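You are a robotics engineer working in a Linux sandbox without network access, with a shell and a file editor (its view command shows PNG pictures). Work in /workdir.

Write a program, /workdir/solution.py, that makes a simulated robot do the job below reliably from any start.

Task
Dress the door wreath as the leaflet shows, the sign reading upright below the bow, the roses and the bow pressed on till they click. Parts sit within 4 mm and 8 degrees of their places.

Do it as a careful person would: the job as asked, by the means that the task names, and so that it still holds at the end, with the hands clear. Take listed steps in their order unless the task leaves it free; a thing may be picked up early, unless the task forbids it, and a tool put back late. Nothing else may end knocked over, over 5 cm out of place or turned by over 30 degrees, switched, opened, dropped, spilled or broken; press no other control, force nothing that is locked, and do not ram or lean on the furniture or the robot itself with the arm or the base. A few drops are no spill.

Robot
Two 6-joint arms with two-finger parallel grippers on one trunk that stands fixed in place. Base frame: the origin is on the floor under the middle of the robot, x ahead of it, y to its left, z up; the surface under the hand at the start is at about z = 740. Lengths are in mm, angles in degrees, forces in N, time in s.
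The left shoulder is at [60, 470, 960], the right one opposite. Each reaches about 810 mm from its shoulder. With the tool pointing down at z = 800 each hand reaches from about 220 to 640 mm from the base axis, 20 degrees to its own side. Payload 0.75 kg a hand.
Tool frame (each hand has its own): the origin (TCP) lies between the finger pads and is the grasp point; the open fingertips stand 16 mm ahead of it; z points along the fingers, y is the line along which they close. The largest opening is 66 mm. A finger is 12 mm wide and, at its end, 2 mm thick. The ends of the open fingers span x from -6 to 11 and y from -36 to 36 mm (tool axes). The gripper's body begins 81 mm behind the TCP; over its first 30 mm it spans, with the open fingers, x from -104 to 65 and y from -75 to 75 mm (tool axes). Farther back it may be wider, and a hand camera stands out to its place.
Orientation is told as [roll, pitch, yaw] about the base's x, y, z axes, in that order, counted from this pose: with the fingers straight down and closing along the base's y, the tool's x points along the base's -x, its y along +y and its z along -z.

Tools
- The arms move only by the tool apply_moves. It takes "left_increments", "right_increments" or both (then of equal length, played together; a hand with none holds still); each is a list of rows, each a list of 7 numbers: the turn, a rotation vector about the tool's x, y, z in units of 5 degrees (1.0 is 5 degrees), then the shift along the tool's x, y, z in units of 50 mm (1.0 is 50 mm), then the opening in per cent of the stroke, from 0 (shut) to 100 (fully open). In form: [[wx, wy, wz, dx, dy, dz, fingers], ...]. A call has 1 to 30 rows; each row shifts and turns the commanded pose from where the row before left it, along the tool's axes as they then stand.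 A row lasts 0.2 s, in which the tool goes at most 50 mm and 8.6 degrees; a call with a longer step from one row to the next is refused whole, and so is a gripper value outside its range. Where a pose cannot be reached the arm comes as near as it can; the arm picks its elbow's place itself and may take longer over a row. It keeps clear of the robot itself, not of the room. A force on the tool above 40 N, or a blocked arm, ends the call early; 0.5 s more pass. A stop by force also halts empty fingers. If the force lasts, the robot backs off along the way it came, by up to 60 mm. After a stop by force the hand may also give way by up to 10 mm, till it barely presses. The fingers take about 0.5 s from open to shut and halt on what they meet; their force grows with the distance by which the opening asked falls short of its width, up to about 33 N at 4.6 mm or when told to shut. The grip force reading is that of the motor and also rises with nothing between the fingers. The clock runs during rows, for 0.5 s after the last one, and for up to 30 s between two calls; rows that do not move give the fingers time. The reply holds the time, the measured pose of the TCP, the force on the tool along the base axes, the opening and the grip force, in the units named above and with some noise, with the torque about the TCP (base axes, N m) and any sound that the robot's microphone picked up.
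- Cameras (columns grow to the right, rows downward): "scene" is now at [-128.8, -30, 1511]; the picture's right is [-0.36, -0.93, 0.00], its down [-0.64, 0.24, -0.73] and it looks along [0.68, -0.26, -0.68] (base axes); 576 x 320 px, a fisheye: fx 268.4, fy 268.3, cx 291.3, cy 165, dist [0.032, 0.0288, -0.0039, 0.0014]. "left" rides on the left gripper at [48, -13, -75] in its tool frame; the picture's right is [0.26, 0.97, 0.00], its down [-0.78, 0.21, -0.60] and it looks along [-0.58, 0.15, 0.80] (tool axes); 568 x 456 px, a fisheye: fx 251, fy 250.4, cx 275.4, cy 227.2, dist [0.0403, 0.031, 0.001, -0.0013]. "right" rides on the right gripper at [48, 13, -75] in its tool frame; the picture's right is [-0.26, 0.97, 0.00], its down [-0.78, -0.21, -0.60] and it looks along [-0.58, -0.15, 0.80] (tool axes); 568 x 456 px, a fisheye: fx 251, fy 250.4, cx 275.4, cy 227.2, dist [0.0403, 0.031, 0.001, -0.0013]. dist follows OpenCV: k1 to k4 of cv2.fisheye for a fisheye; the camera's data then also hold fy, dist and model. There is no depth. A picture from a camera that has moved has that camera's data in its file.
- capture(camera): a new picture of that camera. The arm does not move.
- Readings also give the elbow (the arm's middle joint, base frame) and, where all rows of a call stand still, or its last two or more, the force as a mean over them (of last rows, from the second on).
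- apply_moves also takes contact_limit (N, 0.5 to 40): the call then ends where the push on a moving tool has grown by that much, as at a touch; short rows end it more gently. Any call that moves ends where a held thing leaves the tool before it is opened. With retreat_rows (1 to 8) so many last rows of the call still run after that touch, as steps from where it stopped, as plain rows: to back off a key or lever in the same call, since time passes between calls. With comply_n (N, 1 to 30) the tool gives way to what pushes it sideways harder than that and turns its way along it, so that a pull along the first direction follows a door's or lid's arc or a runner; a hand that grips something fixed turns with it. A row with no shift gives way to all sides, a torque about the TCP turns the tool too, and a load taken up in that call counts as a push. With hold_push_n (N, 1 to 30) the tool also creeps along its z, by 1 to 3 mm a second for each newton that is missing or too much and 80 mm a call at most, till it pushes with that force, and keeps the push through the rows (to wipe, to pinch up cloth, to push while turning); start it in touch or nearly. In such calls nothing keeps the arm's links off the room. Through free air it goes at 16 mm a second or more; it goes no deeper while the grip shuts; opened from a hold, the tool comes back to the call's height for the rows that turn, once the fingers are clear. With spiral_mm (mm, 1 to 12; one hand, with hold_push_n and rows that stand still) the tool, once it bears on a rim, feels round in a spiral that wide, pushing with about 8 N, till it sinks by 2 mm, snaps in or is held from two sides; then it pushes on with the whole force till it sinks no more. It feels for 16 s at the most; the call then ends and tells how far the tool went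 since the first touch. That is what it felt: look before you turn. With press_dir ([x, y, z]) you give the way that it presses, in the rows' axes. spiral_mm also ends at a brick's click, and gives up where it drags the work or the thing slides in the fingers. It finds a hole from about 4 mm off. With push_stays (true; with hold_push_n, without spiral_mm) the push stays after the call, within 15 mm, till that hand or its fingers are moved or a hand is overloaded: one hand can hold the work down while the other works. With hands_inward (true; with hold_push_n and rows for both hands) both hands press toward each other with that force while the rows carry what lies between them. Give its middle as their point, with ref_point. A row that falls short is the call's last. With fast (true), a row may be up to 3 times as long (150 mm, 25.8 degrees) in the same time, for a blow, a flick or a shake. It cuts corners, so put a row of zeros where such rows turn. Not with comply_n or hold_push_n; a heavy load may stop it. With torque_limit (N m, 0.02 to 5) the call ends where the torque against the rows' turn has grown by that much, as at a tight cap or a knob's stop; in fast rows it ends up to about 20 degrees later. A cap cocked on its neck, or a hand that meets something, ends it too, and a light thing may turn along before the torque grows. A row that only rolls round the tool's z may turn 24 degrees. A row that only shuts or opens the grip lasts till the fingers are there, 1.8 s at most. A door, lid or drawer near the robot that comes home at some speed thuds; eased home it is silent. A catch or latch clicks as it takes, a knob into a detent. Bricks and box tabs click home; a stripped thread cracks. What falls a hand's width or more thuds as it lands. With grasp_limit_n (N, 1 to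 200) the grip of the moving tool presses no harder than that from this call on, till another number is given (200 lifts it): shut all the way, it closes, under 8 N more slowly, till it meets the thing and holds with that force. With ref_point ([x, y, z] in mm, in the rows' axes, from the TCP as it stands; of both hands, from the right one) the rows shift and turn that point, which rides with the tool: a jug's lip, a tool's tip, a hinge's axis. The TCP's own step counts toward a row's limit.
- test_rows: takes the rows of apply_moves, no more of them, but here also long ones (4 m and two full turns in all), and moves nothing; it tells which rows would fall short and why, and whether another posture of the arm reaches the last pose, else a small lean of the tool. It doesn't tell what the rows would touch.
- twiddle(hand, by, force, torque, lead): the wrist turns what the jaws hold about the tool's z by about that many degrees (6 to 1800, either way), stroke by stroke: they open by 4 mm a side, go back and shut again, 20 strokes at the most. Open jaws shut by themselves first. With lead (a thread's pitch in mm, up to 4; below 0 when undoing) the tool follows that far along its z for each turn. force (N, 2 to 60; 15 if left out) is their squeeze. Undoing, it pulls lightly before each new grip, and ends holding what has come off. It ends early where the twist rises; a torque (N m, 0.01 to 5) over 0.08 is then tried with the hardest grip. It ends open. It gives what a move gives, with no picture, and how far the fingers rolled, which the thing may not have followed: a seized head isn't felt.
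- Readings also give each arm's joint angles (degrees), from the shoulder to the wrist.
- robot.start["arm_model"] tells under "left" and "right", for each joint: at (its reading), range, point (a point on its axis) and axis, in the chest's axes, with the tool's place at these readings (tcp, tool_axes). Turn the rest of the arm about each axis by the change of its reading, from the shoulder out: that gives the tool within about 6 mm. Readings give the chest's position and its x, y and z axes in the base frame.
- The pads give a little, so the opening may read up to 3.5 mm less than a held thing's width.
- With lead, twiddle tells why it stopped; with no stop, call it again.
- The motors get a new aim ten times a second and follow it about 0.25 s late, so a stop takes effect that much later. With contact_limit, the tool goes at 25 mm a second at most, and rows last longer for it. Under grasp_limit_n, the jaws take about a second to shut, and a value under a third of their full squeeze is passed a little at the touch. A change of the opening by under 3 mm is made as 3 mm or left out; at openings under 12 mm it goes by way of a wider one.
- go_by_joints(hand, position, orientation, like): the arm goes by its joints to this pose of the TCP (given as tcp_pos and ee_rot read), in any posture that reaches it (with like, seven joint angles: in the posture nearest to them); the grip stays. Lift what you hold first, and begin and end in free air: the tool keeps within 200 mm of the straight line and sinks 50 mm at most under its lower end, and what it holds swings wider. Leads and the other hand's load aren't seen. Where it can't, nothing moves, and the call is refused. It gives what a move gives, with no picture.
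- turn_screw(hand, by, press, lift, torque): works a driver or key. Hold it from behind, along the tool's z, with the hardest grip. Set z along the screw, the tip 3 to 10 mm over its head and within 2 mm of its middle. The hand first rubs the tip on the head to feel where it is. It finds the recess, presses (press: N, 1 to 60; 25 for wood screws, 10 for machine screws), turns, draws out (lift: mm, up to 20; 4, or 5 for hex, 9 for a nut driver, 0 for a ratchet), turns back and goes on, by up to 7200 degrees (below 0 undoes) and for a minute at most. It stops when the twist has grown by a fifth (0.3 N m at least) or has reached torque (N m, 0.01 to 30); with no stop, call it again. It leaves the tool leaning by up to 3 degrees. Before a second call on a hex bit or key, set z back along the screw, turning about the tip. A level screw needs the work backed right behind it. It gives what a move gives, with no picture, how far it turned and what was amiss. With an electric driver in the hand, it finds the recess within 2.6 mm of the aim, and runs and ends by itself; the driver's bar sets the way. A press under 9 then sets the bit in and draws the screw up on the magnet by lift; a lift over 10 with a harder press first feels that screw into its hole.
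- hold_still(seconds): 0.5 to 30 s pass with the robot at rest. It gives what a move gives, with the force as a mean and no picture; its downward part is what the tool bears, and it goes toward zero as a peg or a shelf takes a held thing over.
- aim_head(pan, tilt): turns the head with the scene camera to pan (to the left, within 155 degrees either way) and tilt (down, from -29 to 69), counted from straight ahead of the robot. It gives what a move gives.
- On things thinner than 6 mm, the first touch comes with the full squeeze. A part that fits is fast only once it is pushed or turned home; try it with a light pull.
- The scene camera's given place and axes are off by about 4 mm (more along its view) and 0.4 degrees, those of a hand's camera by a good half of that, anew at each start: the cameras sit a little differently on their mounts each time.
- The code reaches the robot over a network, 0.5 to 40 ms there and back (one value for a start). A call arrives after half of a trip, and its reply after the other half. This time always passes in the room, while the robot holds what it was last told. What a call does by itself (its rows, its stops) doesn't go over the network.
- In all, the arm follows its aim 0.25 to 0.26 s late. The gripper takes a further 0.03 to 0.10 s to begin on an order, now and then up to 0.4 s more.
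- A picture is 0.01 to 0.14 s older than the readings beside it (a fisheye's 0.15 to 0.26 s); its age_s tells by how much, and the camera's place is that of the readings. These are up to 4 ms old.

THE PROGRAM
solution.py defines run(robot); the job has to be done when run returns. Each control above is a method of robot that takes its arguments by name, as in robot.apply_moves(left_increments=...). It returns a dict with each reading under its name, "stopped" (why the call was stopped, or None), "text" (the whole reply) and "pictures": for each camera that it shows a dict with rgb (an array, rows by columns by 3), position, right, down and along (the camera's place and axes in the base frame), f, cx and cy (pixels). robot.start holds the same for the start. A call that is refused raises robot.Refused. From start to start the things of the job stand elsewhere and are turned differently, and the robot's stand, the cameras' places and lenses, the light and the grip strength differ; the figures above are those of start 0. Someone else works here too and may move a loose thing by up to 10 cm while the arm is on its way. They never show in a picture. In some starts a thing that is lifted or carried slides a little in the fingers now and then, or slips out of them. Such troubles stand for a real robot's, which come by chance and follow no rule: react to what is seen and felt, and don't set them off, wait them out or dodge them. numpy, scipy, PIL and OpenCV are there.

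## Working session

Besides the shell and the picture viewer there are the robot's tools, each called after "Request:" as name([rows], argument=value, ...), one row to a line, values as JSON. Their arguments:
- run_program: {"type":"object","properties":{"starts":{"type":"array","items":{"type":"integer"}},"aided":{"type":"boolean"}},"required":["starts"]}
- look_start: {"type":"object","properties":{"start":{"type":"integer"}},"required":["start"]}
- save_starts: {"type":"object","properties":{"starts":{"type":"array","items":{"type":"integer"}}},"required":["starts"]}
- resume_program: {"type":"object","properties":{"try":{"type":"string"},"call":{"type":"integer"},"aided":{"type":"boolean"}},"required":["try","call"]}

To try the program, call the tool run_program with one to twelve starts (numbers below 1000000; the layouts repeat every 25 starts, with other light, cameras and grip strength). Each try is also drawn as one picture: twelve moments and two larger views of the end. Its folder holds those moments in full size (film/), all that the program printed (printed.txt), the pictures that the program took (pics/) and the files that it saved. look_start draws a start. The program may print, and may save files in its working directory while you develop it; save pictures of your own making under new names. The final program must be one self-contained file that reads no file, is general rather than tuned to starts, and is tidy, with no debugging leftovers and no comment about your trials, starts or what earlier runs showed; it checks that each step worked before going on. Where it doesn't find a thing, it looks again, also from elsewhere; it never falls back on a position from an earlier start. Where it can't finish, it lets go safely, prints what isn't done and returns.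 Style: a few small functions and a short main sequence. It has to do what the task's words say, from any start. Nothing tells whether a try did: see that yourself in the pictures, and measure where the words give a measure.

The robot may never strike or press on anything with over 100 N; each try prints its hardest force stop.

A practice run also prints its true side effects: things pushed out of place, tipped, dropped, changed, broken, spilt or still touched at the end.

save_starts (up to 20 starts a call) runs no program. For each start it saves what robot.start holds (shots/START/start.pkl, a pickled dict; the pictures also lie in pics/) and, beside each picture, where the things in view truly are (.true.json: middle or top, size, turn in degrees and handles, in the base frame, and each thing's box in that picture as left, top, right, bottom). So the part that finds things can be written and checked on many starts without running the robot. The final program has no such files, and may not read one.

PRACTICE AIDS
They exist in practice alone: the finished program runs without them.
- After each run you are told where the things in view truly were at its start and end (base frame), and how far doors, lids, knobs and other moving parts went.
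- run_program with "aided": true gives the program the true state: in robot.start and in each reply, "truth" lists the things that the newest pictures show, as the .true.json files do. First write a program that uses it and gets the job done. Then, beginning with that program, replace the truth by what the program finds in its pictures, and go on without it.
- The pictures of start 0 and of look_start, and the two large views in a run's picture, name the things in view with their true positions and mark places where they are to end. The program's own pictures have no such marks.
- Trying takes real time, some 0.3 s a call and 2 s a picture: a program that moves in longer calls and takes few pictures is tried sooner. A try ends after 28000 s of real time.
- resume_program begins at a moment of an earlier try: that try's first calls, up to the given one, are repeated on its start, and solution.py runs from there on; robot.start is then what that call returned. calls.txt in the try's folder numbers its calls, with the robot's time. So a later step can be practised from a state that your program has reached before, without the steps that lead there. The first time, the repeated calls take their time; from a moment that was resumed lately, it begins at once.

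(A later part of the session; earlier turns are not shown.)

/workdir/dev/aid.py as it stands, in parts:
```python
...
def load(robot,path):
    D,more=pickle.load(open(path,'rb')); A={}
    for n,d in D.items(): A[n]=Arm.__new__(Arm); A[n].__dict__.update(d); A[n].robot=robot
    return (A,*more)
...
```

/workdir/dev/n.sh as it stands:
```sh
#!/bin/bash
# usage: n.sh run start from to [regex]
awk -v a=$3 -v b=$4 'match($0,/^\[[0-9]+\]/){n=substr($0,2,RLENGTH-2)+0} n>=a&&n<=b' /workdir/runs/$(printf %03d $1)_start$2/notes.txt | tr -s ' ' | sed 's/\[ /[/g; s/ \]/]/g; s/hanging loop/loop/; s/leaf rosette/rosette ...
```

```bash
cd /workdir; W=190 dev/n.sh 37 1 780 1010 | grep -v settle
```

```text
[781] inspect loop 0.54 [631.5 -160 749.2] 2 1 parterr [11 13 1.2] T 1 yaw 1 #107
[781] plan loop 1 right 4.7
[787] last look loop 0.46 [-1.6 0.1 -2] parterr [9.4 13.2 -0.8] T 1 yaw 1 #108
[793] grab loop 14.9 [0.5 -1.4 -0.3] [23.8 53.6 68.1 28.6 31.4 -48.3]
[796] in_hand loop 0.42 [-1.2 -1.3 -0.8] [0.4 0 -0.3] #109
[796] goal 0 3.1
[800] in_hand loop 0.54 [-1.1 -1.3 -0.8] [0.4 0 -0.3] #110
[800] ring 0.3 [378.9 47.8 774.1] 5.1 [0.2 -0.5 0.3] ringerr [5.9 8.8] 1.1 #111
[803] in_hand loop 0.6 [-1.1 -1.3 -0.8] [0.2 0 -0.2] #112
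[806] in_hand loop 0.49 [-1.1 -1.1 -0.7] [0.1 0 -0.2] #113
[809] in_hand loop 0.4 [-1 -0.9 -0.6] [0.1 0 -0.2] #114
[809] ring 0.4 [378.8 49.3 774.1] 4.9 [0.2 1 0.3] ringerr [5.8 10.3] 0.9 #115
[812] in_hand loop 0.39 [-0.9 -1 -0.6] [0.3 0 -0.2] #116
[812] ring 0.32 [378.9 47.7 774.2] 5.1 [0.1 -1.7 0.1] ringerr [5.9 8.7] 1.1 #117
[815] in_hand loop 0.5 [-0.9 -1.2 -0.7] [0.3 0 -0] #118
[815] ring 0.39 [379.1 48 773.9] 5.0 [0.1 0.3 -0.2] ringerr [6.1 9] 1.0 #119
[817] hover [-0.1 0.2 26.1] [51 51 63 1 33 -3] TRUE [-0.1 -1.3 24] tilt 2 yaw 2
[818] sink -0.5
[819] slide [0.4 0.2 -0.2]
[819] slide [0.4 0.2 -0.2]
[819] slide [0.4 0.2 -0.2]
[836] ring 0.4 [378.6 47.3 774.3] 4.7 [-0.4 -0.7 0.4] ringerr [5.6 9.3] 1.7 #120
[836] check loop 0.47 [-0.4 -0 4.2] 11.5 2.9 ringerr [5.6 9.3] 1.7 parterr [5.2 10.6 13.7] T 9 yaw 2 #123
[836] reach red rose (1,) left [1.3135628971201725, 0.21339008959365818]
[855] ring 0.47 [378.6 45.7 774.8] 4.9 [-0 -1.6 0.5] ringerr [5.6 7.7] 1.9 #124
[855] note left [('red', 594, 314, 0.98), ('whi', 348, 188, 0.45), ('whi', 726, 119, 0.44)]
[869] inspect red rose 0.72 [593.1 315.2 749.1] 0 0 parterr [-0.9 13.2 0.1] T 0 yaw 2 #127
[869] plan red rose 1 left 0.5
[876] last look red rose 0.62 [-0.5 0.1 0.5] parterr [-1.4 13.4 0.7] T 0 yaw 2 #128
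[880] grab red rose 52.4 [0.4 -0.4 1.4] [16.4 43.8 76.8 2.2 43.9 5.1]
[883] in_hand red rose 0.64 [0.5 0 -0.6] [0 -0.1 -0.1] #129
[883] goal 0 0.2
[887] in_hand red rose 0.65 [0.5 0 -0.6] [0.1 -0.1 -0.1] #130
[887] ring 0.49 [378.5 46.3 774.9] 4.8 [-0.1 0.7 0.1] ringerr [5.5 8.3] 1.8 #131
[890] in_hand red rose 0.66 [0.5 0 -0.6] [0.1 -0.1 -0.1] #132
[890] ring 0.55 [378.6 47 775.5] 4.8 [0.1 0.7 0.6] ringerr [5.6 9] 1.8 #133
[894] hover [0.2 -0.2 14.7] [42 32 88 1 45 6] TRUE [-0.9 0.7 14.5] tilt 0 yaw 0
[895] sink 2.24
[895] seek False [0.3 -0.2 2.2]
[896] press 13 False [0 0.6 1.1]
[897] press 18 False [0 0.7 0.9]
[898] >> ['heard: snap'] None
[898] press 23 True [-0.2 1.1 -0]
[904] reach red rose (3,) right [0.5743994578704898, 0.5480429686618615]
[924] ring 0.43 [377.7 47.9 774.2] 4.9 [-0.8 0.9 -1.3] ringerr [5.7 8.9] 0.9 #134
[924] note right [('red', 582, -253, 0.98), ('red', 450, -421, 0.98), ('red', 501, -238, 0.95), ('bow', 690, -367, 0.94), ('whi', 507, -325, 0.86), ('whi', 567, -139, 0.79), ('whi', 381, -22
[938] inspect red rose 0.68 [501.9 -237.4 748.4] 0 -5 parterr [11.9 10.6 -0.6] T 0 yaw 1 #137
[938] plan red rose 1 right 1.2
[945] last look red rose 0.6 [-0.6 -0.1 0.4] parterr [11.4 10.5 -0.2] T 0 yaw 1 #138
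[949] grab red rose 51.8 [0.9 -0.5 0.4] [35.9 35.5 96.4 -38.3 42.9 85.1]
[952] in_hand red rose 0.4 [0.5 -0.9 -0.3] [0.4 -0.1 -0.5] #139
[952] goal 0 0.6
[956] in_hand red rose 0.41 [0.5 -0.9 -0.3] [0.4 -0.1 -0.6] #140
[956] ring 0.43 [378.2 49.1 774.4] 5.2 [0.5 1.2 0.2] ringerr [6.2 10.1] 1.2 #141
[959] in_hand red rose 0.42 [0.5 -0.7 -0.3] [0.3 -0.1 -0.4] #142
[959] ring 0.46 [378.4 48.9 774.5] 5.4 [0.2 -0.2 0.1] ringerr [6.4 9.9] 1.4 #143
[967] hover [-0.1 0.3 15.3] [64 50 57 11 55 -30] TRUE [0.5 -2.6 13.5] tilt 5 yaw -1
[968] sink 3.08
[968] seek False [-1.9 0.7 3.1]
[969] press 13 False [-12.3 -5.1 -18.5]
[975] in_hand red rose 0.39 [0.3 -0.7 -0.3] [0.6 -0.1 -0.5] #144
[975] ring 0.44 [370.6 45.3 773.4] 7.9 [-7.8 -3.6 -1.1] ringerr [5.6 11.3] 0.9 #145
[979] in_hand red rose 0.39 [0.4 -0.6 -0.3] [0.3 -0.1 -0.4] #146
[979] ring 0.46 [370.6 44.6 774.3] 8.3 [0 -0.7 0.9] ringerr [5.6 10.6] 1.3 #147
[983] hover [-0.1 -0.1 14.8] [64 47 63 13 53 -35] TRUE [-0.2 -5.6 13.5] tilt 5 yaw -1
[984] sink 6.14
[985] >> [] stopped in row 3 (right hand): it sank and bears again, or is held from two sides; the commanded pose is now the measured one
[985] seek False [-11.9 3.5 -51.6]
[988] >> ['heard: thud, thud, thud'] None
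[991] in_hand red rose 0.39 [0.3 -0.8 -0.4] [0.6 -0.1 -0.6] #148
[991] ring 0.14 [369.7 35.9 775.2] 1.7 [-1 -8.7 0.9] ringerr [143.7 -100.1] -9.3 #149
[994] in_hand red rose 0.44 [0.6 -0.8 -0.3] [0.3 -0.1 -0.4] #150
[997] in_hand red rose 0.48 [0.7 -0.9 -0.3] [0.4 -0.1 -0.6] #151
[997] ring 0.13 [366 44.1 771.9] 10.8 [-4.6 -0.5 -2.4] ringerr [140 -91.9] -0.2 #152
[997] TROUBLE the ring is not in sight
[998] put back 3 0.5 [451.6 -107 749]
[1002] in_hand red rose 0.49 [0.7 -0.9 -0.2] [0.4 -0.1 -0.5] #153
```

View /workdir/runs/037_start1/film.png

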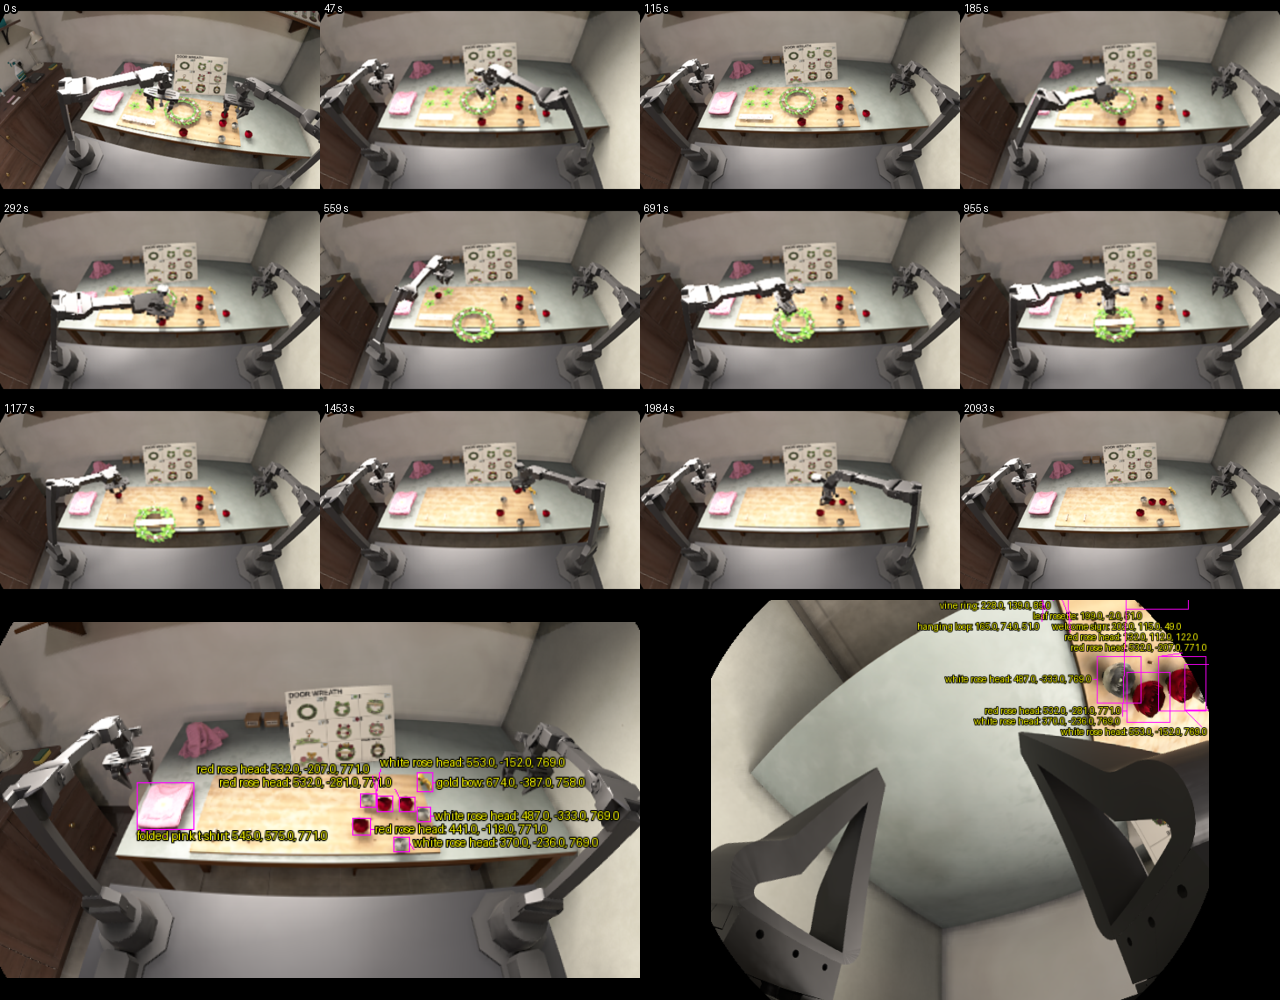

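```bash
cd /workdir; W=170 dev/n.sh 37 1 0 780 'board|take hold|TROUBLE|grab (peg|vine)|reach|>>|ring 0' | awk '!/\] ring 0/ || NR%3==0' | head -70
```

```text
[125] board [540.3 37.1 749] 1.34
[125] ring 0.65 [569.1 35.3 775.2] 94.9 [-0.1 0.2 0.5] ringerr [7.1 12.3] 0.9 #2
[134] take hold vine [173.6 451.1 2.6] left 0 2.41
[139] ring 0.54 [569.4 35.8 775.3] 95.0 [0.8 0 0.2] ringerr [7.4 12.8] 1.0 #4
[148] grab vine 43.0 [-1.3 -1.8 1.3] [46.1 53.6 63.4 -30 58.8 89.9]
[173] ring 0.65 [565.4 32.8 775.2] 45.7 [0 0.1 0.3] ringerr [6.4 12.8] 1.7 #6
[173] take hold vine [136.7 405.6 1.3] left 1 2.26
[182] grab vine 43.0 [0.5 -0.5 -1.9] [45.5 53 65.4 -31.2 55.1 86.8]
[248] take hold peg [-99.8 -6.4 0] left 0 1.98
[261] grab peg 0.0 [0.3 -2.1 1] [45.7 49.1 63.6 11.3 48.1 -20.6]
[261] TROUBLE the fingers did not close on the peg as they should
[268] take hold peg [-99.8 -6.4 0] left 0 2.19
[282] ring 0.65 [474.4 61.4 774.7] 4.1 [-92.6 33.1 -0.5] ringerr [5.4 10.4] 1.1 #18
[297] grab peg 4.1 [-0.6 -0.3 -1.1] [53.9 36.2 87.6 -2.3 42.2 19.8]
[310] ring 0.63 [376.5 53.6 774.7] 4.4 [1.7 -1.4 -0.7] ringerr [6.5 8.6] 1.4 #20
[310] reach rosette (5,) left [1.1991007567524192, 1.2825577888140676]
[360] ring 0.57 [376.1 53.8 774.4] 4.4 [-0.5 0.9 -0] ringerr [6.1 8.8] 1.4 #28
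[385] reach rosette (7,) left [1.17605046900468, 1.3333241637636077]
[439] ring 0.59 [375.8 53.4 774.8] 4.3 [0.1 -0.3 -0.3] ringerr [5.8 8.4] 1.3 #43
[465] reach rosette (3,) left [1.3241624939876138, 1.1412527753876578]
[484] ring 0.47 [376.3 52.6 775.1] 4.2 [0.6 -0.5 0.1] ringerr [6.3 7.6] 1.2 #48
[524] ring 0.07 [376.7 53 775] 4.3 [0.3 -0.1 0.4] ringerr [6.7 8] 1.3 #60
[549] reach rosette (1,) left [2.2770557949763317, 0.8875325836331741]
[603] ring 0.41 [376 52.9 775] 4.1 [0.2 0.1 -0.5] ringerr [6 7.9] 1.1 #75
[628] reach sign (2, 6) left [0.6705751737307919, 0.34216258571036734]
[647] ring 0.42 [376.4 51.5 775.3] 3.9 [-0.2 -0.2 0.3] ringerr [6.4 8.5] 1.9 #80
[705] ring 0.45 [379 49.1 775.1] 5.3 [2.5 -2.5 0.3] ringerr [6 8.1] 1.3 #90
[729] >> [] stopped in row 3 (left hand): it sank and bears again, or is held from two sides; the commanded pose is now the measured one
[750] reach loop (0,) right [1.7718238789622065, 1.3869163685435901]
[769] ring 0.41 [378.6 48.3 773.7] 4.9 [-0.4 1.2 -1.1] ringerr [5.6 9.3] 0.9 #104
```

```bash
cd /workdir; for s in 0 1 2 3 5 12 16 19 21 22 23 24; do echo -n "$s: "; W=170 dev/n.sh 37 $s 0 300 'board'; done; grep -h "\] board" runs/03[3-6]_start1/notes.txt
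```

```text
0: [128] board [487.8 -64.3 749] 0.49
1: [125] board [540.3 37.1 749] 1.34
2: [128] board [496.1 -75.4 749] -0.78
3: [128] board [490.1 80.2 749] -0.04
5: [121] board [492.4 34.8 749] 0.54
12: [127] board [504.2 -9.9 749] -0.97
16: [115] board [438.2 138 749] 1.07
19: [115] board [442.3 128.8 749] -0.5
21: [120] board [502.3 25.6 749] -0.99
22: [131] board [485.6 40.8 749] 1.23
23: [129] board [483.7 127.1 749] 0.5
24: [129] board [493 28 749] 0.05
[126] board [542.2  38.2 749. ] 1.49
[125] board [542.2  38.5 749. ] 1.26
[126] board [542.   37.8 749. ] 1.39
```

```bash
cd /workdir; W=190 dev/n.sh 37 1 183 312 | head -50; python3 - <<'E'
import pickle
L=pickle.load(open('/workdir/runs/037_start1/log.pkl','rb'))
last=None
for i,(n,kw,r) in enumerate(L[:312],1):
    for t in r.get('truth',[]):
        if 'vine' in t['name'] and (t['centre'],t['yaw'])!=last: last=(t['centre'],t['yaw']); print(i,last,r['time_s'])
for i in range(246,284):
    n,kw,r=L[i-1]; print(i,n,r['time_s'],r['left_tcp_pos'],r['left_gripper_width'],r['left_wrist_force'])
E
```

```text
[198] ring 0.64 [567.1 28.4 775.2] 3.7 [1.8 -3.8 0.1] ringerr [6.1 12.4] 1.7 #8
[198] top [0.76, -0.29, -0.35, -0.49, -0.27, -0.53, -0.23, -0.34]
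[207] ring 0.63 [566.9 28.3 775.4] 3.7 [-0.1 -0 0.1] ringerr [5.9 12.3] 1.7 #9
[207] top [0.77, -0.26, -0.35, -0.48, -0.26, -0.49, -0.26, -0.34]
[221] inspect red rose 0.69 [379.8 5.3 748.2] 0 7 parterr [6.8 8.3 -0.8] T 0 yaw 2 #12
[221] plan red rose 4 left 0.9
[228] last look red rose 0.61 [-0 0.5 0.6] parterr [6.8 8.8 -0.2] T 0 yaw 2 #13
[233] grab red rose 51.8 [-0.5 -0.6 -0.2] [56.2 42.9 80.1 -1.8 37.3 12.8]
[236] in_hand red rose 0.57 [0.8 0.4 -0.6] [-0.6 -0.1 0.1] #14
[236] goal 2 0.5
[241] in_hand red rose 0.62 [0.8 0.4 -0.6] [-0.6 -0.1 0.2] #15
[248] take hold peg [-99.8 -6.4 0] left 0 1.98
[254] ring 0.56 [567 28.3 775.2] 3.7 [0.1 -0 -0.1] ringerr [6 12.3] 1.7 #16
[261] grab peg 0.0 [0.3 -2.1 1] [45.7 49.1 63.6 11.3 48.1 -20.6]
[261] TROUBLE the fingers did not close on the peg as they should
[268] take hold peg [-99.8 -6.4 0] left 0 2.19
[273] ring 0.1 [568.1 35.4 774.7] 7.3 [1.1 7.1 -0.6] ringerr [99.1 -15.6] 4.3 #17
[282] ring 0.65 [474.4 61.4 774.7] 4.1 [-92.6 33.1 -0.5] ringerr [5.4 10.4] 1.1 #18
[282] top [0.62, -0.39, -0.19, -0.34, -0.09, -0.35, -0.32, -0.13]
[285] ring 0.52 [474.6 61.4 775.4] 4.1 [0.3 -0 0.7] ringerr [5.6 10.4] 1.1 #19
[297] grab peg 4.1 [-0.6 -0.3 -1.1] [53.9 36.2 87.6 -2.3 42.2 19.8]
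[310] ring 0.63 [376.5 53.6 774.7] 4.4 [1.7 -1.4 -0.7] ringerr [6.5 8.6] 1.4 #20
[310] top [0.45, -0.23, -0.24, -0.26, -0.24, -0.69, -0.12, -0.11]
[310] reach rosette (5,) left [1.1991007567524192, 1.2825577888140676]
1 ([562.0, 23.0, 772.0], 4.0) 4.0
147 ([564.0, 21.0, 773.0], 4.0) 191.5
148 ([563.0, 21.0, 773.0], 4.0) 192.4
149 ([559.0, 20.0, 772.0], -46.0) 198.0
181 ([561.0, 18.0, 772.0], -45.0) 240.6
183 ([560.0, 15.0, 772.0], -88.0) 246.1
186 ([561.0, 16.0, 772.0], -88.0) 250.1
255 ([506.0, 37.0, 772.0], -87.0) 344.5
256 ([469.0, 51.0, 772.0], -87.0) 346.4
296 ([468.0, 51.0, 772.0], -87.0) 396.8
297 ([468.0, 50.0, 772.0], -87.0) 397.7
298 ([370.0, 45.0, 773.0], -87.0) 402.6
299 ([370.0, 45.0, 772.0], -87.0) 403.9
246 apply_moves 331.6 [598.1, 309.8, 814.5] 65.9 [-0.3, 0.9, -4.8]
247 apply_moves 332.4 [598.2, 309.8, 814.9] 65.9 [0.7, 0.2, -4.3]
248 apply_moves 333.3 [598.9, 309.8, 816.0] 65.9 [2.1, -1.2, -4.0]
249 apply_moves 335.6 [598.7, 309.4, 817.1] 24.8 [0.6, -0.4, -4.1]
250 apply_moves 336.5 [598.9, 309.2, 817.5] 24.8 [1.0, 0.0, -2.7]
251 apply_moves 338.4 [598.7, 307.8, 895.6] 24.8 [-0.4, -1.0, -5.0]
252 apply_moves 342.2 [461.8, 14.6, 896.9] 24.8 [-8.2, 7.9, -0.7]
253 apply_moves 342.9 [461.9, 14.6, 896.9] 24.8 [-7.1, 7.1, -0.6]Traceback (most recent call last):
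  File "<stdin>", line 8, in <module>
KeyError: 'time_s'
```

```bash
cd /workdir; cat > tmp/rt.py <<'E'
import pickle,sys,numpy as np
L=pickle.load(open(f'/workdir/runs/{int(sys.argv[1]):03d}_start{sys.argv[2]}/log.pkl','rb'))
name=sys.argv[3] if len(sys.argv)>3 else 'vine'; th=float(sys.argv[4]) if len(sys.argv)>4 else 3
last=None; out=[]
for i,(n,kw,r) in enumerate(L,1):
    for t in r.get('truth',[]):
        if name in t['name']:
            v=np.array([*t['centre'],t['yaw'],t['tilt']])
            if last is None or abs(v-last).max()>=th: last=v; out.append(f"{i}:{v.astype(int).tolist()}")
print(' '.join(out))
E
python3 tmp/rt.py 37 2; W=170 dev/n.sh 37 2 0 1700 'board|take hold|TROUBLE|grab (peg|vine)|reach' | head -50;  W=190 dev/n.sh 37 2 1560 1770 | grep -v -E 'settle|in_hand'
```

```text
1:[490, -70, 772, -90, 0] 149:[429, -72, 772, -89, 0] 179:[427, -49, 772, -89, 0] 724:[424, -48, 774, -87, 1] 1143:[422, -47, 772, -90, 0] 1562:[420, -44, 772, -89, 0] 1567:[418, -41, 772, -88, 0] 1570:[396, -11, 772, -87, 0] 1573:[356, 10, 772, -87, 0]
[128] board [496.1 -75.4 749] -0.78
[138] take hold peg [-65 0.8 0] right 0 1.92
[148] grab peg 4.0 [0.1 -0.9 -1.5] [49.8 40.2 79.3 3.1 54 -13.2]
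[164] take hold peg [0 25 0] left 0 1.72
[178] grab peg 4.3 [-0.2 0.9 -1] [50.2 42.7 76.7 -2.3 42.2 2]
[194] reach rosette (5,) left [1.0096999391029042, 1.749498665231822]
[274] reach rosette (7,) left [1.1524686287931496, 4.7615440214489855]
[401] reach rosette (3,) left [0.9846715649897919, 0.8844076959898697]
[484] reach rosette (1,) left [1.5604681844949135, 1.280037291885635]
[533] TROUBLE the left arm stopped short: stopped in row 8 (left hand): the held thing left the tool; the commanded pose is now the measured one
[656] reach sign (2, 6) left [0.4750280523066629, 1.1068471582415293]
[740] reach loop (0,) right [1.6195709274488914, 2.3683483403062002]
[818] reach red rose (1,) right [0.644329013668489, 0.38505587267270347]
[882] reach red rose (3,) right [0.28396633524505865, 0.2666642234245035]
[946] reach red rose (7,) right [0.25067529904328434, 4.267148841297021]
[1012] reach red rose (5,) right [0.29415530137046997, 0.7033091708338002]
[1080] reach white rose (2,) right [0.6371260707324277, 0.4123918366876132]
[1148] reach white rose (4,) right [0.4437401067721545, 0.40319341020290334]
[1220] reach white rose (6,) right [0.28001944010800117, 3.7015363209855723]
[1287] reach bow (0,) right [1.0953289463390135, 7.268347163341696]
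[1407] TROUBLE the right arm stopped short: stopped in row 17 (right hand): the held thing left the tool; the commanded pose is now the measured one
[1511] take hold loop [0 0 0] right 0 3.38
[1662] TROUBLE the bow would not go onto its peg
[1682] reach bow (0,) right [0.9214450660274339, 0.6927529487639171]
[1569] grab bow 13.9 [-4.1 6.1 2.7] [33.6 47.8 69 1.8 61.6 -21.5]
[1572] goal 55 4.3
[1600] inspect bow 0.43 [403.3 -296.8 743.1] 8 177 parterr [-24.7 -2.2 -4.9] T 179 yaw -180 #223
[1600] within grasp [0.8310826611406533, inf, inf]
[1615] ring 0.28 [358.6 -1.2 776.4] 3.1 [-63.9 50.4 1.4] ringerr [2.6 -11.2] 0.1 #224
[1615] check loop 0.06 [0.3 1.2 2.1] 0.7 -1.3 ringerr [66.5 -61.6] -3.2 parterr [66.3 -66.6 11.9] T 8 yaw -3 #227
[1628] ring 0.46 [357.1 6.1 775.4] 2.5 [-65.4 57.7 0.4] ringerr [1.1 -3.9] -0.5 #228
[1628] check loop 0.42 [0.3 -0.2 5.3] 10.9 -0.4 ringerr [1.1 -3.9] -0.5 parterr [0.9 -5.6 15.1] T 8 yaw 0 #231
[1628] plan bow 1 right 2.3
[1635] last look bow 0.36 [0.6 -0.2 0.1] parterr [-24.1 -2.4 -4.8] T 179 yaw 177 #232
[1639] grab bow 13.9 [0.6 -0.6 -0.3] [39.4 31.8 106.5 -26.8 56.3 154]
[1642] goal 0 0.8
[1647] ring 0.52 [356.2 7.2 775.4] 2.4 [-0.9 1.1 -0.1] ringerr [0.2 -2.8] -0.6 #235
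[1650] ring 0.54 [356.4 7 775.4] 2.4 [0.2 -0.2 0.1] ringerr [0.4 -3] -0.6 #237
[1655] hover [-0.4 -0.2 14.4] [47 46 64 18 46 -59] TRUE [-25.8 -1.3 11.5] tilt 167 yaw -178
[1656] sink 3.81
[1656] seek False [-0.1 0.8 3.8]
[1657] press 13 False [-1.7 -0.3 -1]
[1658] press 18 False [-2.6 -0.4 -1.4]
[1659] press 23 False [-3.5 -0.4 -1.9]
[1660] press 28 False [-4.5 -0.7 -2.2]
[1662] TROUBLE the bow would not go onto its peg
[1663] put back 40 0.6 [575.5 -201.5 749]
[1682] reach bow (0,) right [0.9214450660274339, 0.6927529487639171]
[1700] ring 0.47 [357.5 9 773.2] 2.8 [1.1 2 -2.2] ringerr [1.5 -1] -0.2 #239
[1700] note right [('bow', 580, -191, 0.88)]
[1714] inspect bow 0.38 [575.6 -201 745] 4 -93 parterr [-1.7 -30 -3] T 179 yaw 174 #242
[1714] within grasp [0.5013122478648327, inf, inf]
[1729] ring 0.44 [356.7 7.5 775.3] 2.5 [-0.8 -1.6 2.1] ringerr [0.7 -2.5] -0.5 #243
[1729] check loop 0.45 [0.2 -0.2 3.6] 9.1 -1.3 ringerr [0.7 -2.5] -0.5 parterr [0.4 -4.3 13.3] T 8 yaw -1 #246
[1729] plan bow 1 right 1.6
[1736] last look bow 0.33 [0.4 -0.5 -0.1] parterr [-1.3 -30.5 -3.1] T 179 yaw 174 #247
[1743] grab bow 13.3 [0.3 1.2 0.5] [31.8 45.1 77.9 -19.4 35.5 46.5]
[1746] goal 0 0.7
[1750] ring 0.55 [356.1 7.2 774.8] 2.3 [-0.6 -0.3 -0.5] ringerr [0.1 -2.8] -0.7 #250
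[1753] ring 0.56 [356.4 7.1 774.9] 2.4 [0.3 -0.1 0.1] ringerr [0.4 -2.9] -0.6 #252
[1755] hover [0.4 0.2 13.1] [47 45 67 17 43 -58] TRUE [-25.8 -2.5 9.5] tilt 170 yaw -177
[1756] sink 2.82
[1756] seek False [1.1 -0.7 2.8]
[1757] press 13 False [0.8 -0.8 2]
[1758] press 18 False [0 -0.5 1.7]
[1759] press 23 False [-0.9 -0.7 1.6]
[1760] press 28 False [-2.2 -0.5 1]
[1762] TROUBLE the bow would not go onto its peg
[1763] put back 40 0.6 [575.5 -201.5 749]
```

```bash
cd /workdir; W=200 dev/n.sh 37 2 1287 1580 | grep -v -E 'in_hand|\] ring'; python3 tmp/rt.py 37 2 bow 4
```

```text
[1287] reach bow (0,) right [1.0953289463390135, 7.268347163341696]
[1306] note right [('bow', 709, -311, 0.91)]
[1320] inspect bow 0.55 [710.7 -302.5 741.1] 1 163 parterr [-1.8 -7 1.1] T 0 yaw 0 #181
[1320] within grasp [6.465368753486205, inf, inf]
[1334] check loop 0.44 [-0.7 0.1 2.3] 8.9 -2.7 ringerr [1 -3.5] -0.9 parterr [-0.3 -4.6 12.7] T 9 yaw -1 #185
[1334] plan bow 1 right 37.0
[1334] plan bow 73 right 11.4
[1334] plan bow 145 right 11.3
[1340] last look bow 0.46 [-0.5 -0.5 -0.1] parterr [-2.3 -7.5 1] T 0 yaw 0 #186
[1344] settle 1 [2.4 -0.3 5]
[1347] grab bow 13.3 [0.2 -1 0.8] [7.3 61.2 51.3 38.5 41.8 -83]
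[1350] goal 114 4.9
[1377] inspect bow 0.53 [494.8 -314.2 749.4] 1 -167 parterr [-2.6 -5.2 0.4] T 0 yaw -1 #191
[1377] within grasp [0.5792801746019735, inf, inf]
[1392] check loop 0.43 [-0.5 -0.1 2.2] 8.8 -2.2 ringerr [0.9 -3.4] -0.9 parterr [-0.1 -4.7 12.4] T 9 yaw 0 #195
[1392] plan bow 1 right 1.8
[1399] last look bow 0.45 [-0.6 0.5 0.3] parterr [-3.2 -4.8 0.7] T 0 yaw 0 #196
[1402] grab bow 13.0 [0.5 -0.3 -0.5] [31.8 41.6 86.1 -29.5 64.6 121.8]
[1405] goal 0 1.1
[1407] >> [] stopped in row 17 (right hand): the held thing left the tool; the commanded pose is now the measured one
[1407] TROUBLE the right arm stopped short: stopped in row 17 (right hand): the held thing left the tool; the commanded pose is now the measured one
[1428] inspect bow 0.32 [503.2 -186.4 747.7] 1 132 parterr [-16.4 12.9 -0.3] T 179 yaw -177 #200
[1447] note right [('bow', 511, -200, 0.85)]
[1466] note left [('bow', 562, -95, 0.43)]
[1481] inspect bow 0.21 [554.9 -58.9 743.3] 1 -69 parterr [35.3 140.4 -4.7] T 179 yaw -18 #205
[1496] inspect bow 0.37 [504.9 -186.4 741.4] 5 130 parterr [-14.6 13 -6.6] T 179 yaw -179 #208
[1496] within grasp [3.761823496610076, inf, inf]
[1511] check loop 0.41 [-1 -0.4 2.5] 9.1 -2.6 ringerr [1.4 -3.6] -0.6 parterr [-0.2 -4.8 12.2] T 9 yaw 0 #212
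[1511] take hold loop [0 0 0] right 0 3.38
[1527] grab loop 13.9 [0.6 -0.6 -1.1] [38.9 50.7 63.9 16.2 41.5 -34.7]
[1548] check loop 0.43 [-0.6 -0.3 2.5] 8.4 1.2 ringerr [1.5 -3.6] -0.2 parterr [0.4 -5.7 12.4] T 9 yaw 0 #217
[1548] plan bow 1 right 9.8
[1548] plan bow 73 right 7.6
[1555] last look bow 0.37 [-0.6 0.3 0.6] parterr [-15.3 13.2 -6] T 179 yaw -178 #218
[1559] settle 0 [7 -8.2 4.2]
[1560] settle 1 [6.9 -7.9 4]
[1561] settle 2 [6.8 -7.1 3.3]
[1562] settle 3 [6.7 -6.6 3.4]
[1563] settle 4 [6.3 -6.1 3.4]
[1564] settle 5 [6 -5.5 3.3]
[1565] settle 6 [5.4 -4.5 3.1]
[1566] settle 7 [4.6 -3.5 3.3]
[1569] grab bow 13.9 [-4.1 6.1 2.7] [33.6 47.8 69 1.8 61.6 -21.5]
[1572] goal 55 4.3
1:[724, -299, 754, 73, 0] 1346:[724, -301, 756, 67, 8] 1348:[723, -301, 782, 67, 7] 1351:[722, -301, 866, 66, 7] 1352:[509, -306, 878, 104, 4] 1353:[505, -307, 811, 105, 3] 1356:[506, -305, 771, 105, 3] 1357:[508, -306, 764, 104, 3] 1403:[510, -306, 795, 104, 0] 1406:[510, -306, 870, 104, 1] 1407:[512, -190, 763, -141, 179] 1567:[511, -186, 764, -140, 177] 1570:[475, -151, 771, -131, 177] 1573:[442, -121, 855, -128, 174] 1574:[413, -286, 877, -92, 174] 1575:[416, -291, 812, -92, 174] 1578:[417, -293, 774, -92, 174] 1579:[417, -293, 766, -92, 174] 1581:[416, -294, 763, -93, 179] 1640:[416, -294, 796, -94, 175] 1643:[416, -294, 880, -94, 175] 1644:[440, -12, 867, 78, 173] 1645:[443, 13, 870, 95, 167] 1648:[443, 17, 824, 95, 166] 1651:[441, 16, 819, 95, 166] 1656:[442, 16, 809, 95, 167] 1657:[440, 15, 804, 95, 167] 1662:[436, 14, 822, 95, 168] 1663:[437, 15, 875, 95, 168] 1664:[575, -182, 875, 1, 170] 1665:[577, -183, 816, 1, 169] 1668:[577, -182, 777, 3, 170] 1669:[576, -183, 767, 4, 170] 1671:[578, -183, 763, 3, 179] 1744:[578, -182, 792, 3, 179] 1747:[578, -182, 872, 2, 179] 1748:[441, 16, 873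, 96, 170] 1751:[443, 18, 822, 96, 170] 1754:[442, 14, 816, 96, 170] 1756:[442, 14, 805, 96, 170] 1762:[439, 13, 819, 95, 171] 1763:[440, 12, 871, 94, 170] 1764:[575, -183, 870, 3, 170] 1765:[578, -182, 815, 3, 170] 1768:[578, -182, 775, 4, 170] 1769:[578, -182, 764, 4, 170] 1771:[578, -184, 763, 3, 179] 1845:[579, -184, 793, 0, 178] 1848:[578, -184, 873, 0, 178] 1849:[443, 16, 872, 96, 170] 1852:[444, 17, 822, 95, 170] 1856:[441, 19, 817, 96, 170] 1860:[443, 18, 805, 95, 171] 1866:[441, 19, 820, 95, 171] 1867:[441, 19, 870, 95, 171] 1868:[576, -183, 871, 3, 170] 1869:[577, -184, 815, 3, 170] 1872:[577, -182, 773, 4, 171] 1873:[576, -182, 764, 4, 171] 1875:[576, -183, 763, 4, 179] 1946:[578, -183, 795, 3, 178] 1949:[578, -184, 874, 3, 177] 1950:[444, 17, 874, 96, 170] 1953:[443, 17, 822, 97, 170] 1956:[441, 16, 816, 97, 171] 1959:[441, 17, 805, 97, 171] 1965:[440, 20, 822, 97, 170] 1966:[441, 20, 871, 97, 170] 1967:[578, -181, 870, 4, 170] 1968:[576, -183, 814, 4, 170] 1971:[578, -182, 773, 5, 171] 1972:[578, -182, 764, 5, 171] 1974:[578, -184, 763, 4, 179] 2044:[578, -184, 793, 5, 180] 2047:[577, -185, 871, 5, 180] 2048:[443, 17, 873, 98, 173] 2051:[443, 18, 822, 96, 170] 2054:[441, 17, 817, 97, 171] 2058:[443, 17, 806, 96, 170] 2063:[439, 16, 805, 97, 170] 2064:[439, 16, 818, 97, 170] 2065:[439, 13, 869, 96, 170] 2066:[577, -182, 871, 4, 170] 2067:[577, -183, 814, 4, 170] 2070:[579, -183, 773, 4, 170] 2071:[578, -184, 764, 4, 170] 2073:[579, -185, 763, 4, 179] 2146:[579, -184, 792, 3, 177] 2149:[578, -185, 873, 3, 177] 2150:[444, 17, 874, 97, 171] 2153:[442, 17, 822, 97, 171] 2156:[444, 16, 817, 98, 173] 2158:[445, 17, 806, 98, 173] 2164:[443, 18, 817, 98, 175] 2165:[443, 19, 869, 98, 175] 2166:[576, -181, 871, 5, 173] 2167:[576, -184, 813, 13, 172] 2170:[576, -183, 772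, 14, 173] 2172:[575, -183, 764, 14, 173] 2174:[575, -183, 763, 13, 179] 2243:[575, -182, 795, 12, 177] 2246:[574, -184, 874, 12, 177] 2247:[444, 17, 874, 96, 170] 2250:[443, 18, 823, 97, 170] 2253:[442, 17, 818, 97, 171] 2256:[444, 17, 806, 96, 171] 2262:[442, 17, 819, 96, 172] 2263:[443, 16, 871, 96, 172] 2264:[576, -182, 870, 4, 171] 2265:[577, -183, 815, 4, 171] 2268:[577, -183, 774, 4, 171] 2269:[578, -182, 764, 4, 171] 2271:[578, -184, 763, 4, 179]
```

```bash
cd /workdir; for r in 029 033 036 037; do grep -H -E "\] settle [2-7]" runs/${r}_start*/notes.txt | sed 's/runs\///; s/\/notes.txt//' | tr -s ' '; done | cut -c1-70 | head -70
```

```text
029_start10:[691] settle 4 [ 1.1 -2.7 5.6]
029_start16:[1092] settle 3 [-2.7 1.7 -6.3]
029_start17:[1625] settle 4 [1.1 2.4 4.9]
029_start24:[1289] settle 4 [1.3 2.8 5.1]
029_start24:[2176] settle 2 [-2.7 -1.8 -9. ]
029_start24:[2177] settle 3 [ 5.8 3. 14.4]
029_start4:[670] settle 2 [1.8 2.2 4.8]
029_start8:[1518] settle 6 [0.7 1.1 6.6]
037_start12:[724] settle 2 [-0.6 4.9 5.3]
037_start12:[725] settle 3 [ 1. -2.7 -6.8]
037_start12:[726] settle 4 [-0.3 -2.9 -4.8]
037_start19:[1478] settle 3 [0.4 2.1 5.6]
037_start2:[1561] settle 2 [ 6.8 -7.1 3.3]
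037_start2:[1562] settle 3 [ 6.7 -6.6 3.4]
037_start2:[1563] settle 4 [ 6.3 -6.1 3.4]
037_start2:[1564] settle 5 [ 6. -5.5 3.3]
037_start2:[1565] settle 6 [ 5.4 -4.5 3.1]
037_start2:[1566] settle 7 [ 4.6 -3.5 3.3]
```

```bash
cd /workdir; W=200 dev/n.sh 37 12 1460 1600 | grep -v -E 'in_hand|\] ring'; python3 tmp/rt.py 37 12 bow 3;  echo; W=200 dev/n.sh 37 3 1660 1800 | grep -v -E 'in_hand|\] ring'; W=200 dev/n.sh 37 3 0 1660 'check rosette|TROUBLE'
```

```text
[1465] hover [-0.1 0.1 15.9] [50 34 86 -23 46 60] TRUE [0.3 2 12.5] tilt 2 yaw -1
[1466] sink 3.57
[1466] seek False [1.4 0.4 3.6]
[1467] >> ['heard: snap'] None
[1467] press 13 True [1.2 -0.2 1.9]
[1473] reach bow (0,) right [2.4785650444867353, 3.3184971645685]
[1492] note right [('bow', 741, -315, 0.97)]
[1505] inspect bow 0.55 [756.6 -316.1 742.7] 0 -5 parterr [-2.4 3 2.7] T 0 yaw 0 #210
[1505] within grasp [14.973986088816975, inf, inf]
[1516] check loop 0.46 [-1.7 -1 4.5] 10.7 -1.2 ringerr [-5.8 3.2] 0.2 parterr [-7 2.3 15.1] T 8 yaw 0 #214
[1516] plan bow 1 right 34.9
[1516] plan bow 73 right 21.6
[1516] plan bow 145 right 21.5
[1522] last look bow 0.49 [-2 0.1 -0.1] parterr [-4.4 3.1 2.6] T 0 yaw 0 #215
[1528] grab bow 0.0 [2 0.6 3] [9.6 61.8 54.1 34.6 21 -94.2]
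[1528] TROUBLE the fingers did not close on the bow as they should
[1535] reach bow (0,) right [2.9158685750668982, 3.118574785440413]
[1553] note right [('bow', 747, -312, 1.02)]
[1565] inspect bow 0.5 [763.3 -320.1 742.9] 1 -21 parterr [-2.9 3.2 2.9] T 0 yaw 0 #219
[1565] within grasp [13.796858766972763, inf, inf]
[1576] check loop 0.49 [-0.9 -0.9 3.9] 11.3 -1.0 ringerr [-5.7 3.2] 0.2 parterr [-6.1 2.4 14.5] T 8 yaw 0 #223
[1576] plan bow 1 right 33.3
[1576] plan bow 73 right 21.0
[1576] plan bow 145 right 21.0
[1582] last look bow 0.44 [-2.1 0.3 0.1] parterr [-5.1 3.5 3] T 0 yaw 0 #224
[1582] settle 0 [3.2 3.5 2.8]
[1588] grab bow 0.0 [1.7 2.7 4] [7.5 62.8 55.9 63.7 19.3 -93.4]
[1588] TROUBLE the fingers did not close on the bow as they should
[1595] reach bow (0,) right [2.881222197973624, 3.167913833539366]
1:[747, -318, 754, -95, 0] 1524:[749, -318, 753, -94, 10] 1526:[750, -319, 752, -95, 15] 1527:[760, -324, 760, -114, 24] 1529:[752, -316, 752, -113, 14] 1531:[755, -319, 754, -111, 0] 1587:[760, -320, 757, -112, 11] 1589:[768, -324, 758, -92, 23] 1591:[761, -334, 753, -92, 23] 1646:[761, -330, 751, -90, 19] 1652:[775, -344, 755, -30, 5] 1653:[775, -345, 754, -30, 0] 1654:[772, -347, 752, -32, 17] 1656:[775, -345, 754, -31, 0] 1712:[775, -346, 754, -24, 4] 1713:[776, -346, 754, -24, 0] 1714:[776, -349, 753, -23, 11] 1716:[776, -346, 754, -23, 0] 1772:[782, -340, 761, -24, 28] 1774:[776, -340, 754, -42, 17] 1776:[774, -336, 754, -43, 0] 1830:[775, -336, 754, -43, 4] 1832:[774, -337, 752, -42, 18] 1833:[786, -327, 760, -40, 26] 1835:[781, -330, 753, -51, 23]

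[1660] sink 10.35
[1661] >> [] stopped in row 3 (right hand): it sank and bears again, or is held from two sides; the commanded pose is now the measured one
[1661] seek False [0.7 2.5 4.1]
[1662] press 13 False [1 2.4 3.4]
[1663] press 18 False [0.9 2.4 3.1]
[1664] >> ['heard: snap'] None
[1664] press 23 True [0.6 2 2]
[1683] check bow 0.49 [-0.2 -0.4 0.9] 0.3 -0.9 ringerr [-4.6 -0] 0.1 parterr [-4.9 0.5 0.4] T 0 yaw 0 #252
[1694] check loop 0.58 [0.3 -2.1 -0.7] 0.2 4.8 ringerr [-4.6 0] -0.0 parterr [-4.8 -1.8 2.5] T 2 yaw 3 #256
[1708] check rosette 0.5 [-1.6 1.3 -0.2] 0.3 4.4 ringerr [-4.2 0.3] 0.5 parterr [-4.6 1.1 -0.7] T 0 yaw 0 #260
[1723] check rosette 0.48 [-0.6 -2.1 -0.1] 0.5 -6.5 ringerr [-4.8 1.9] -0.0 parterr [-5.5 0.4 -0.4] T 0 yaw 0 #264
[1723] take hold leaf [0 0 0] right 0 7.71
[1735] grab leaf 33.7 [0.5 0.3 -1.3] [40.4 53.6 56.2 8.7 61.2 -44.4]
[1735] TROUBLE the fingers did not close on the leaf as they should
[1756] check rosette 0.5 [-0.8 -1.6 -0] 0.5 -6.3 ringerr [-4.3 1.9] -0.3 parterr [-5.6 0.6 -0.6] T 0 yaw 0 #269
[1756] take hold leaf [0 0 0] right 0 8.36
[1766] >> ['heard: pop'] None
[1767] grab leaf 0.0 [2.9 -1.7 -0.5] [27.2 47.2 90.4 91.4 44.1 -126]
[1767] TROUBLE the fingers did not close on the leaf as they should
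[1787] check rosette 0.5 [0.3 0.1 -0.4] 0.7 -2.0 ringerr [-4.8 0.5] -0.2 parterr [-5.2 0.1 -0.1] T 0 yaw 0 #274
[1798] check rosette 0.49 [-0.8 -0.1 -0.1] 0.4 1.9 ringerr [-4.2 0.6] -0.4 parterr [-4.8 0.5 -0.6] T 0 yaw 0 #278
[1799] real time 1650.3434672355652 cpu 194.636701286 pictures 354
[271] check rosette 0.5 [-0.6 -0.2 0.1] 0.8 -14.2 ringerr [-6.1 1.1] -0.1 parterr [-6 1.1 -1] T 0 yaw 0 #21
[307] check rosette 0.44 [-0.2 -0.1 -0] 0.1 0.2 ringerr [-5.1 0.8] -0.2 parterr [-5.3 0.9 -0.5] T 0 yaw 0 #26
[391] check rosette 0.51 [-0.3 -0.3 -0] 0.1 -1.7 ringerr [-5 0.4] 0.2 parterr [-5.7 0.3 0.1] T 0 yaw 0 #40
[480] check rosette 0.49 [-0.1 0 0.2] 0.1 0.1 ringerr [-5 0.7] 0.5 parterr [-6.2 0.8 0.2] T 0 yaw 0 #60
[558] check rosette 0.51 [-0.2 -0.1 0.1] 0.2 0.3 ringerr [-5.9 0.3] 0.1 parterr [-5.7 0.2 -0.1] T 0 yaw 0 #74
[1040] TROUBLE the red rose would not go onto its peg
[1363] TROUBLE the white rose would not go onto its peg
```

```bash
cd /workdir; cat tmp/slips.py; cat > tmp/slips2.py <<'E'
import pickle,glob,numpy as np,sys
n=0
for d in sorted(glob.glob('/workdir/runs/0*_start*')):
    if int(d.split('/')[-1][:3])<25: continue
    try: L=pickle.load(open(d+'/log.pkl','rb'))
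    except: continue
    if len(L)>1200: n+=1
    for i,(name,kw,r) in enumerate(L):
        if r.get('stopped') and 'left the tool' in r['stopped']:
            T0=[t for _,_,x in L[max(0,i-3):i] for t in x.get('truth',[]) if 'foot_top_z' in t and t['foot_top_z'][0]>785 and t['centre'][2]>815]
            if not T0: print(d[-12:],i,'?'); continue
            t0=T0[-1]
            arm='left' if 'left hand' in r['stopped'] else 'right'; p=np.array(r[arm+'_tcp_pos'])
            T1=[t for _,_,x in L[i+1:i+25] for t in x.get('truth',[]) if t['name']==t0['name']]
            t1=min(T1,key=lambda t:np.hypot(*(np.array(t['centre'])-p)[:2])) if T1 else None
            print(d[-12:],i,t0['name'],t0['centre'],t0['tilt'],'tcp',p.round(),'->',t1 and (t1['centre'],t1['tilt']))
print(n,'long runs')
E
timeout 500 python3 -u tmp/slips2.py
```

```text
import glob,pickle,re,sys,numpy as np
for d in sorted(sum([glob.glob(f'/workdir/runs/{int(r):03d}_start*') for r in sys.argv[1:]],[])):
    try: L=pickle.load(open(d+'/log.pkl','rb')); N=open(d+'/notes.txt').read().split('\n')
    except Exception: continue
    grabs=[(int(re.match(r'\[(\d+)',l)[1]),l.split()[2]) for l in N if re.match(r'\[\d+\] grab',l)]
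    for n,kind in grabs:
        name,kw,r=L[n-1]; a=[k for k in kw if k.endswith('_increments')]
        if not a: continue
        a=a[0].split('_')[0]; w0=r[a+'_gripper_width']; t0=r['time_s']; p0=r[a+'_tcp_pos']
        for m in range(n,min(n+120,len(L))):
            nm,kw,r=L[m]
            if nm=='capture': continue
            rows=kw.get(a+'_increments')
            if rows and rows[-1][6]>0: break
            if r[a+'_gripper_width']<w0*.5 and w0>3:
                print(d.split('/')[-1],kind,'grab',n,p0,'lost at',m+1,f"+{r['time_s']-t0:.0f}s",r[a+'_tcp_pos'],r['stopped'],[l for l in r['text'].split('\n') if 'heard' in l]); break
/027_start16 1543 gold bow [458.0, 73.0, 860.0] 3 tcp [472.  69. 890.] -> ([433.0, 79.0, 772.0], 37)
s/027_start4 1523 ?
s/027_start9 1544 gold bow [707.0, -328.0, 868.0] 0 tcp [ 624. -170.  891.] -> ([630.0, -190.0, 763.0], 0)
/029_start16 1793 gold bow [473.0, 83.0, 870.0] 2 tcp [477.  84. 843.] -> ([471.0, 81.0, 802.0], 1)
/029_start17 898 ?
/029_start21 484 ?
/035_start16 1634 gold bow [553.0, -220.0, 874.0] 1 tcp [ 560. -231.  832.] -> ([552.0, -221.0, 763.0], 0)
/035_start24 299 ?
s/037_start2 532 leaf rosette [631.0, 299.0, 874.0] 1 tcp [537.  80. 891.] -> ([576.0, 135.0, 754.0], 0)
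s/037_start2 1406 gold bow [510.0, -306.0, 870.0] 1 tcp [ 512. -143.  887.] -> ([512.0, -190.0, 763.0], 179)
40 long runs
```

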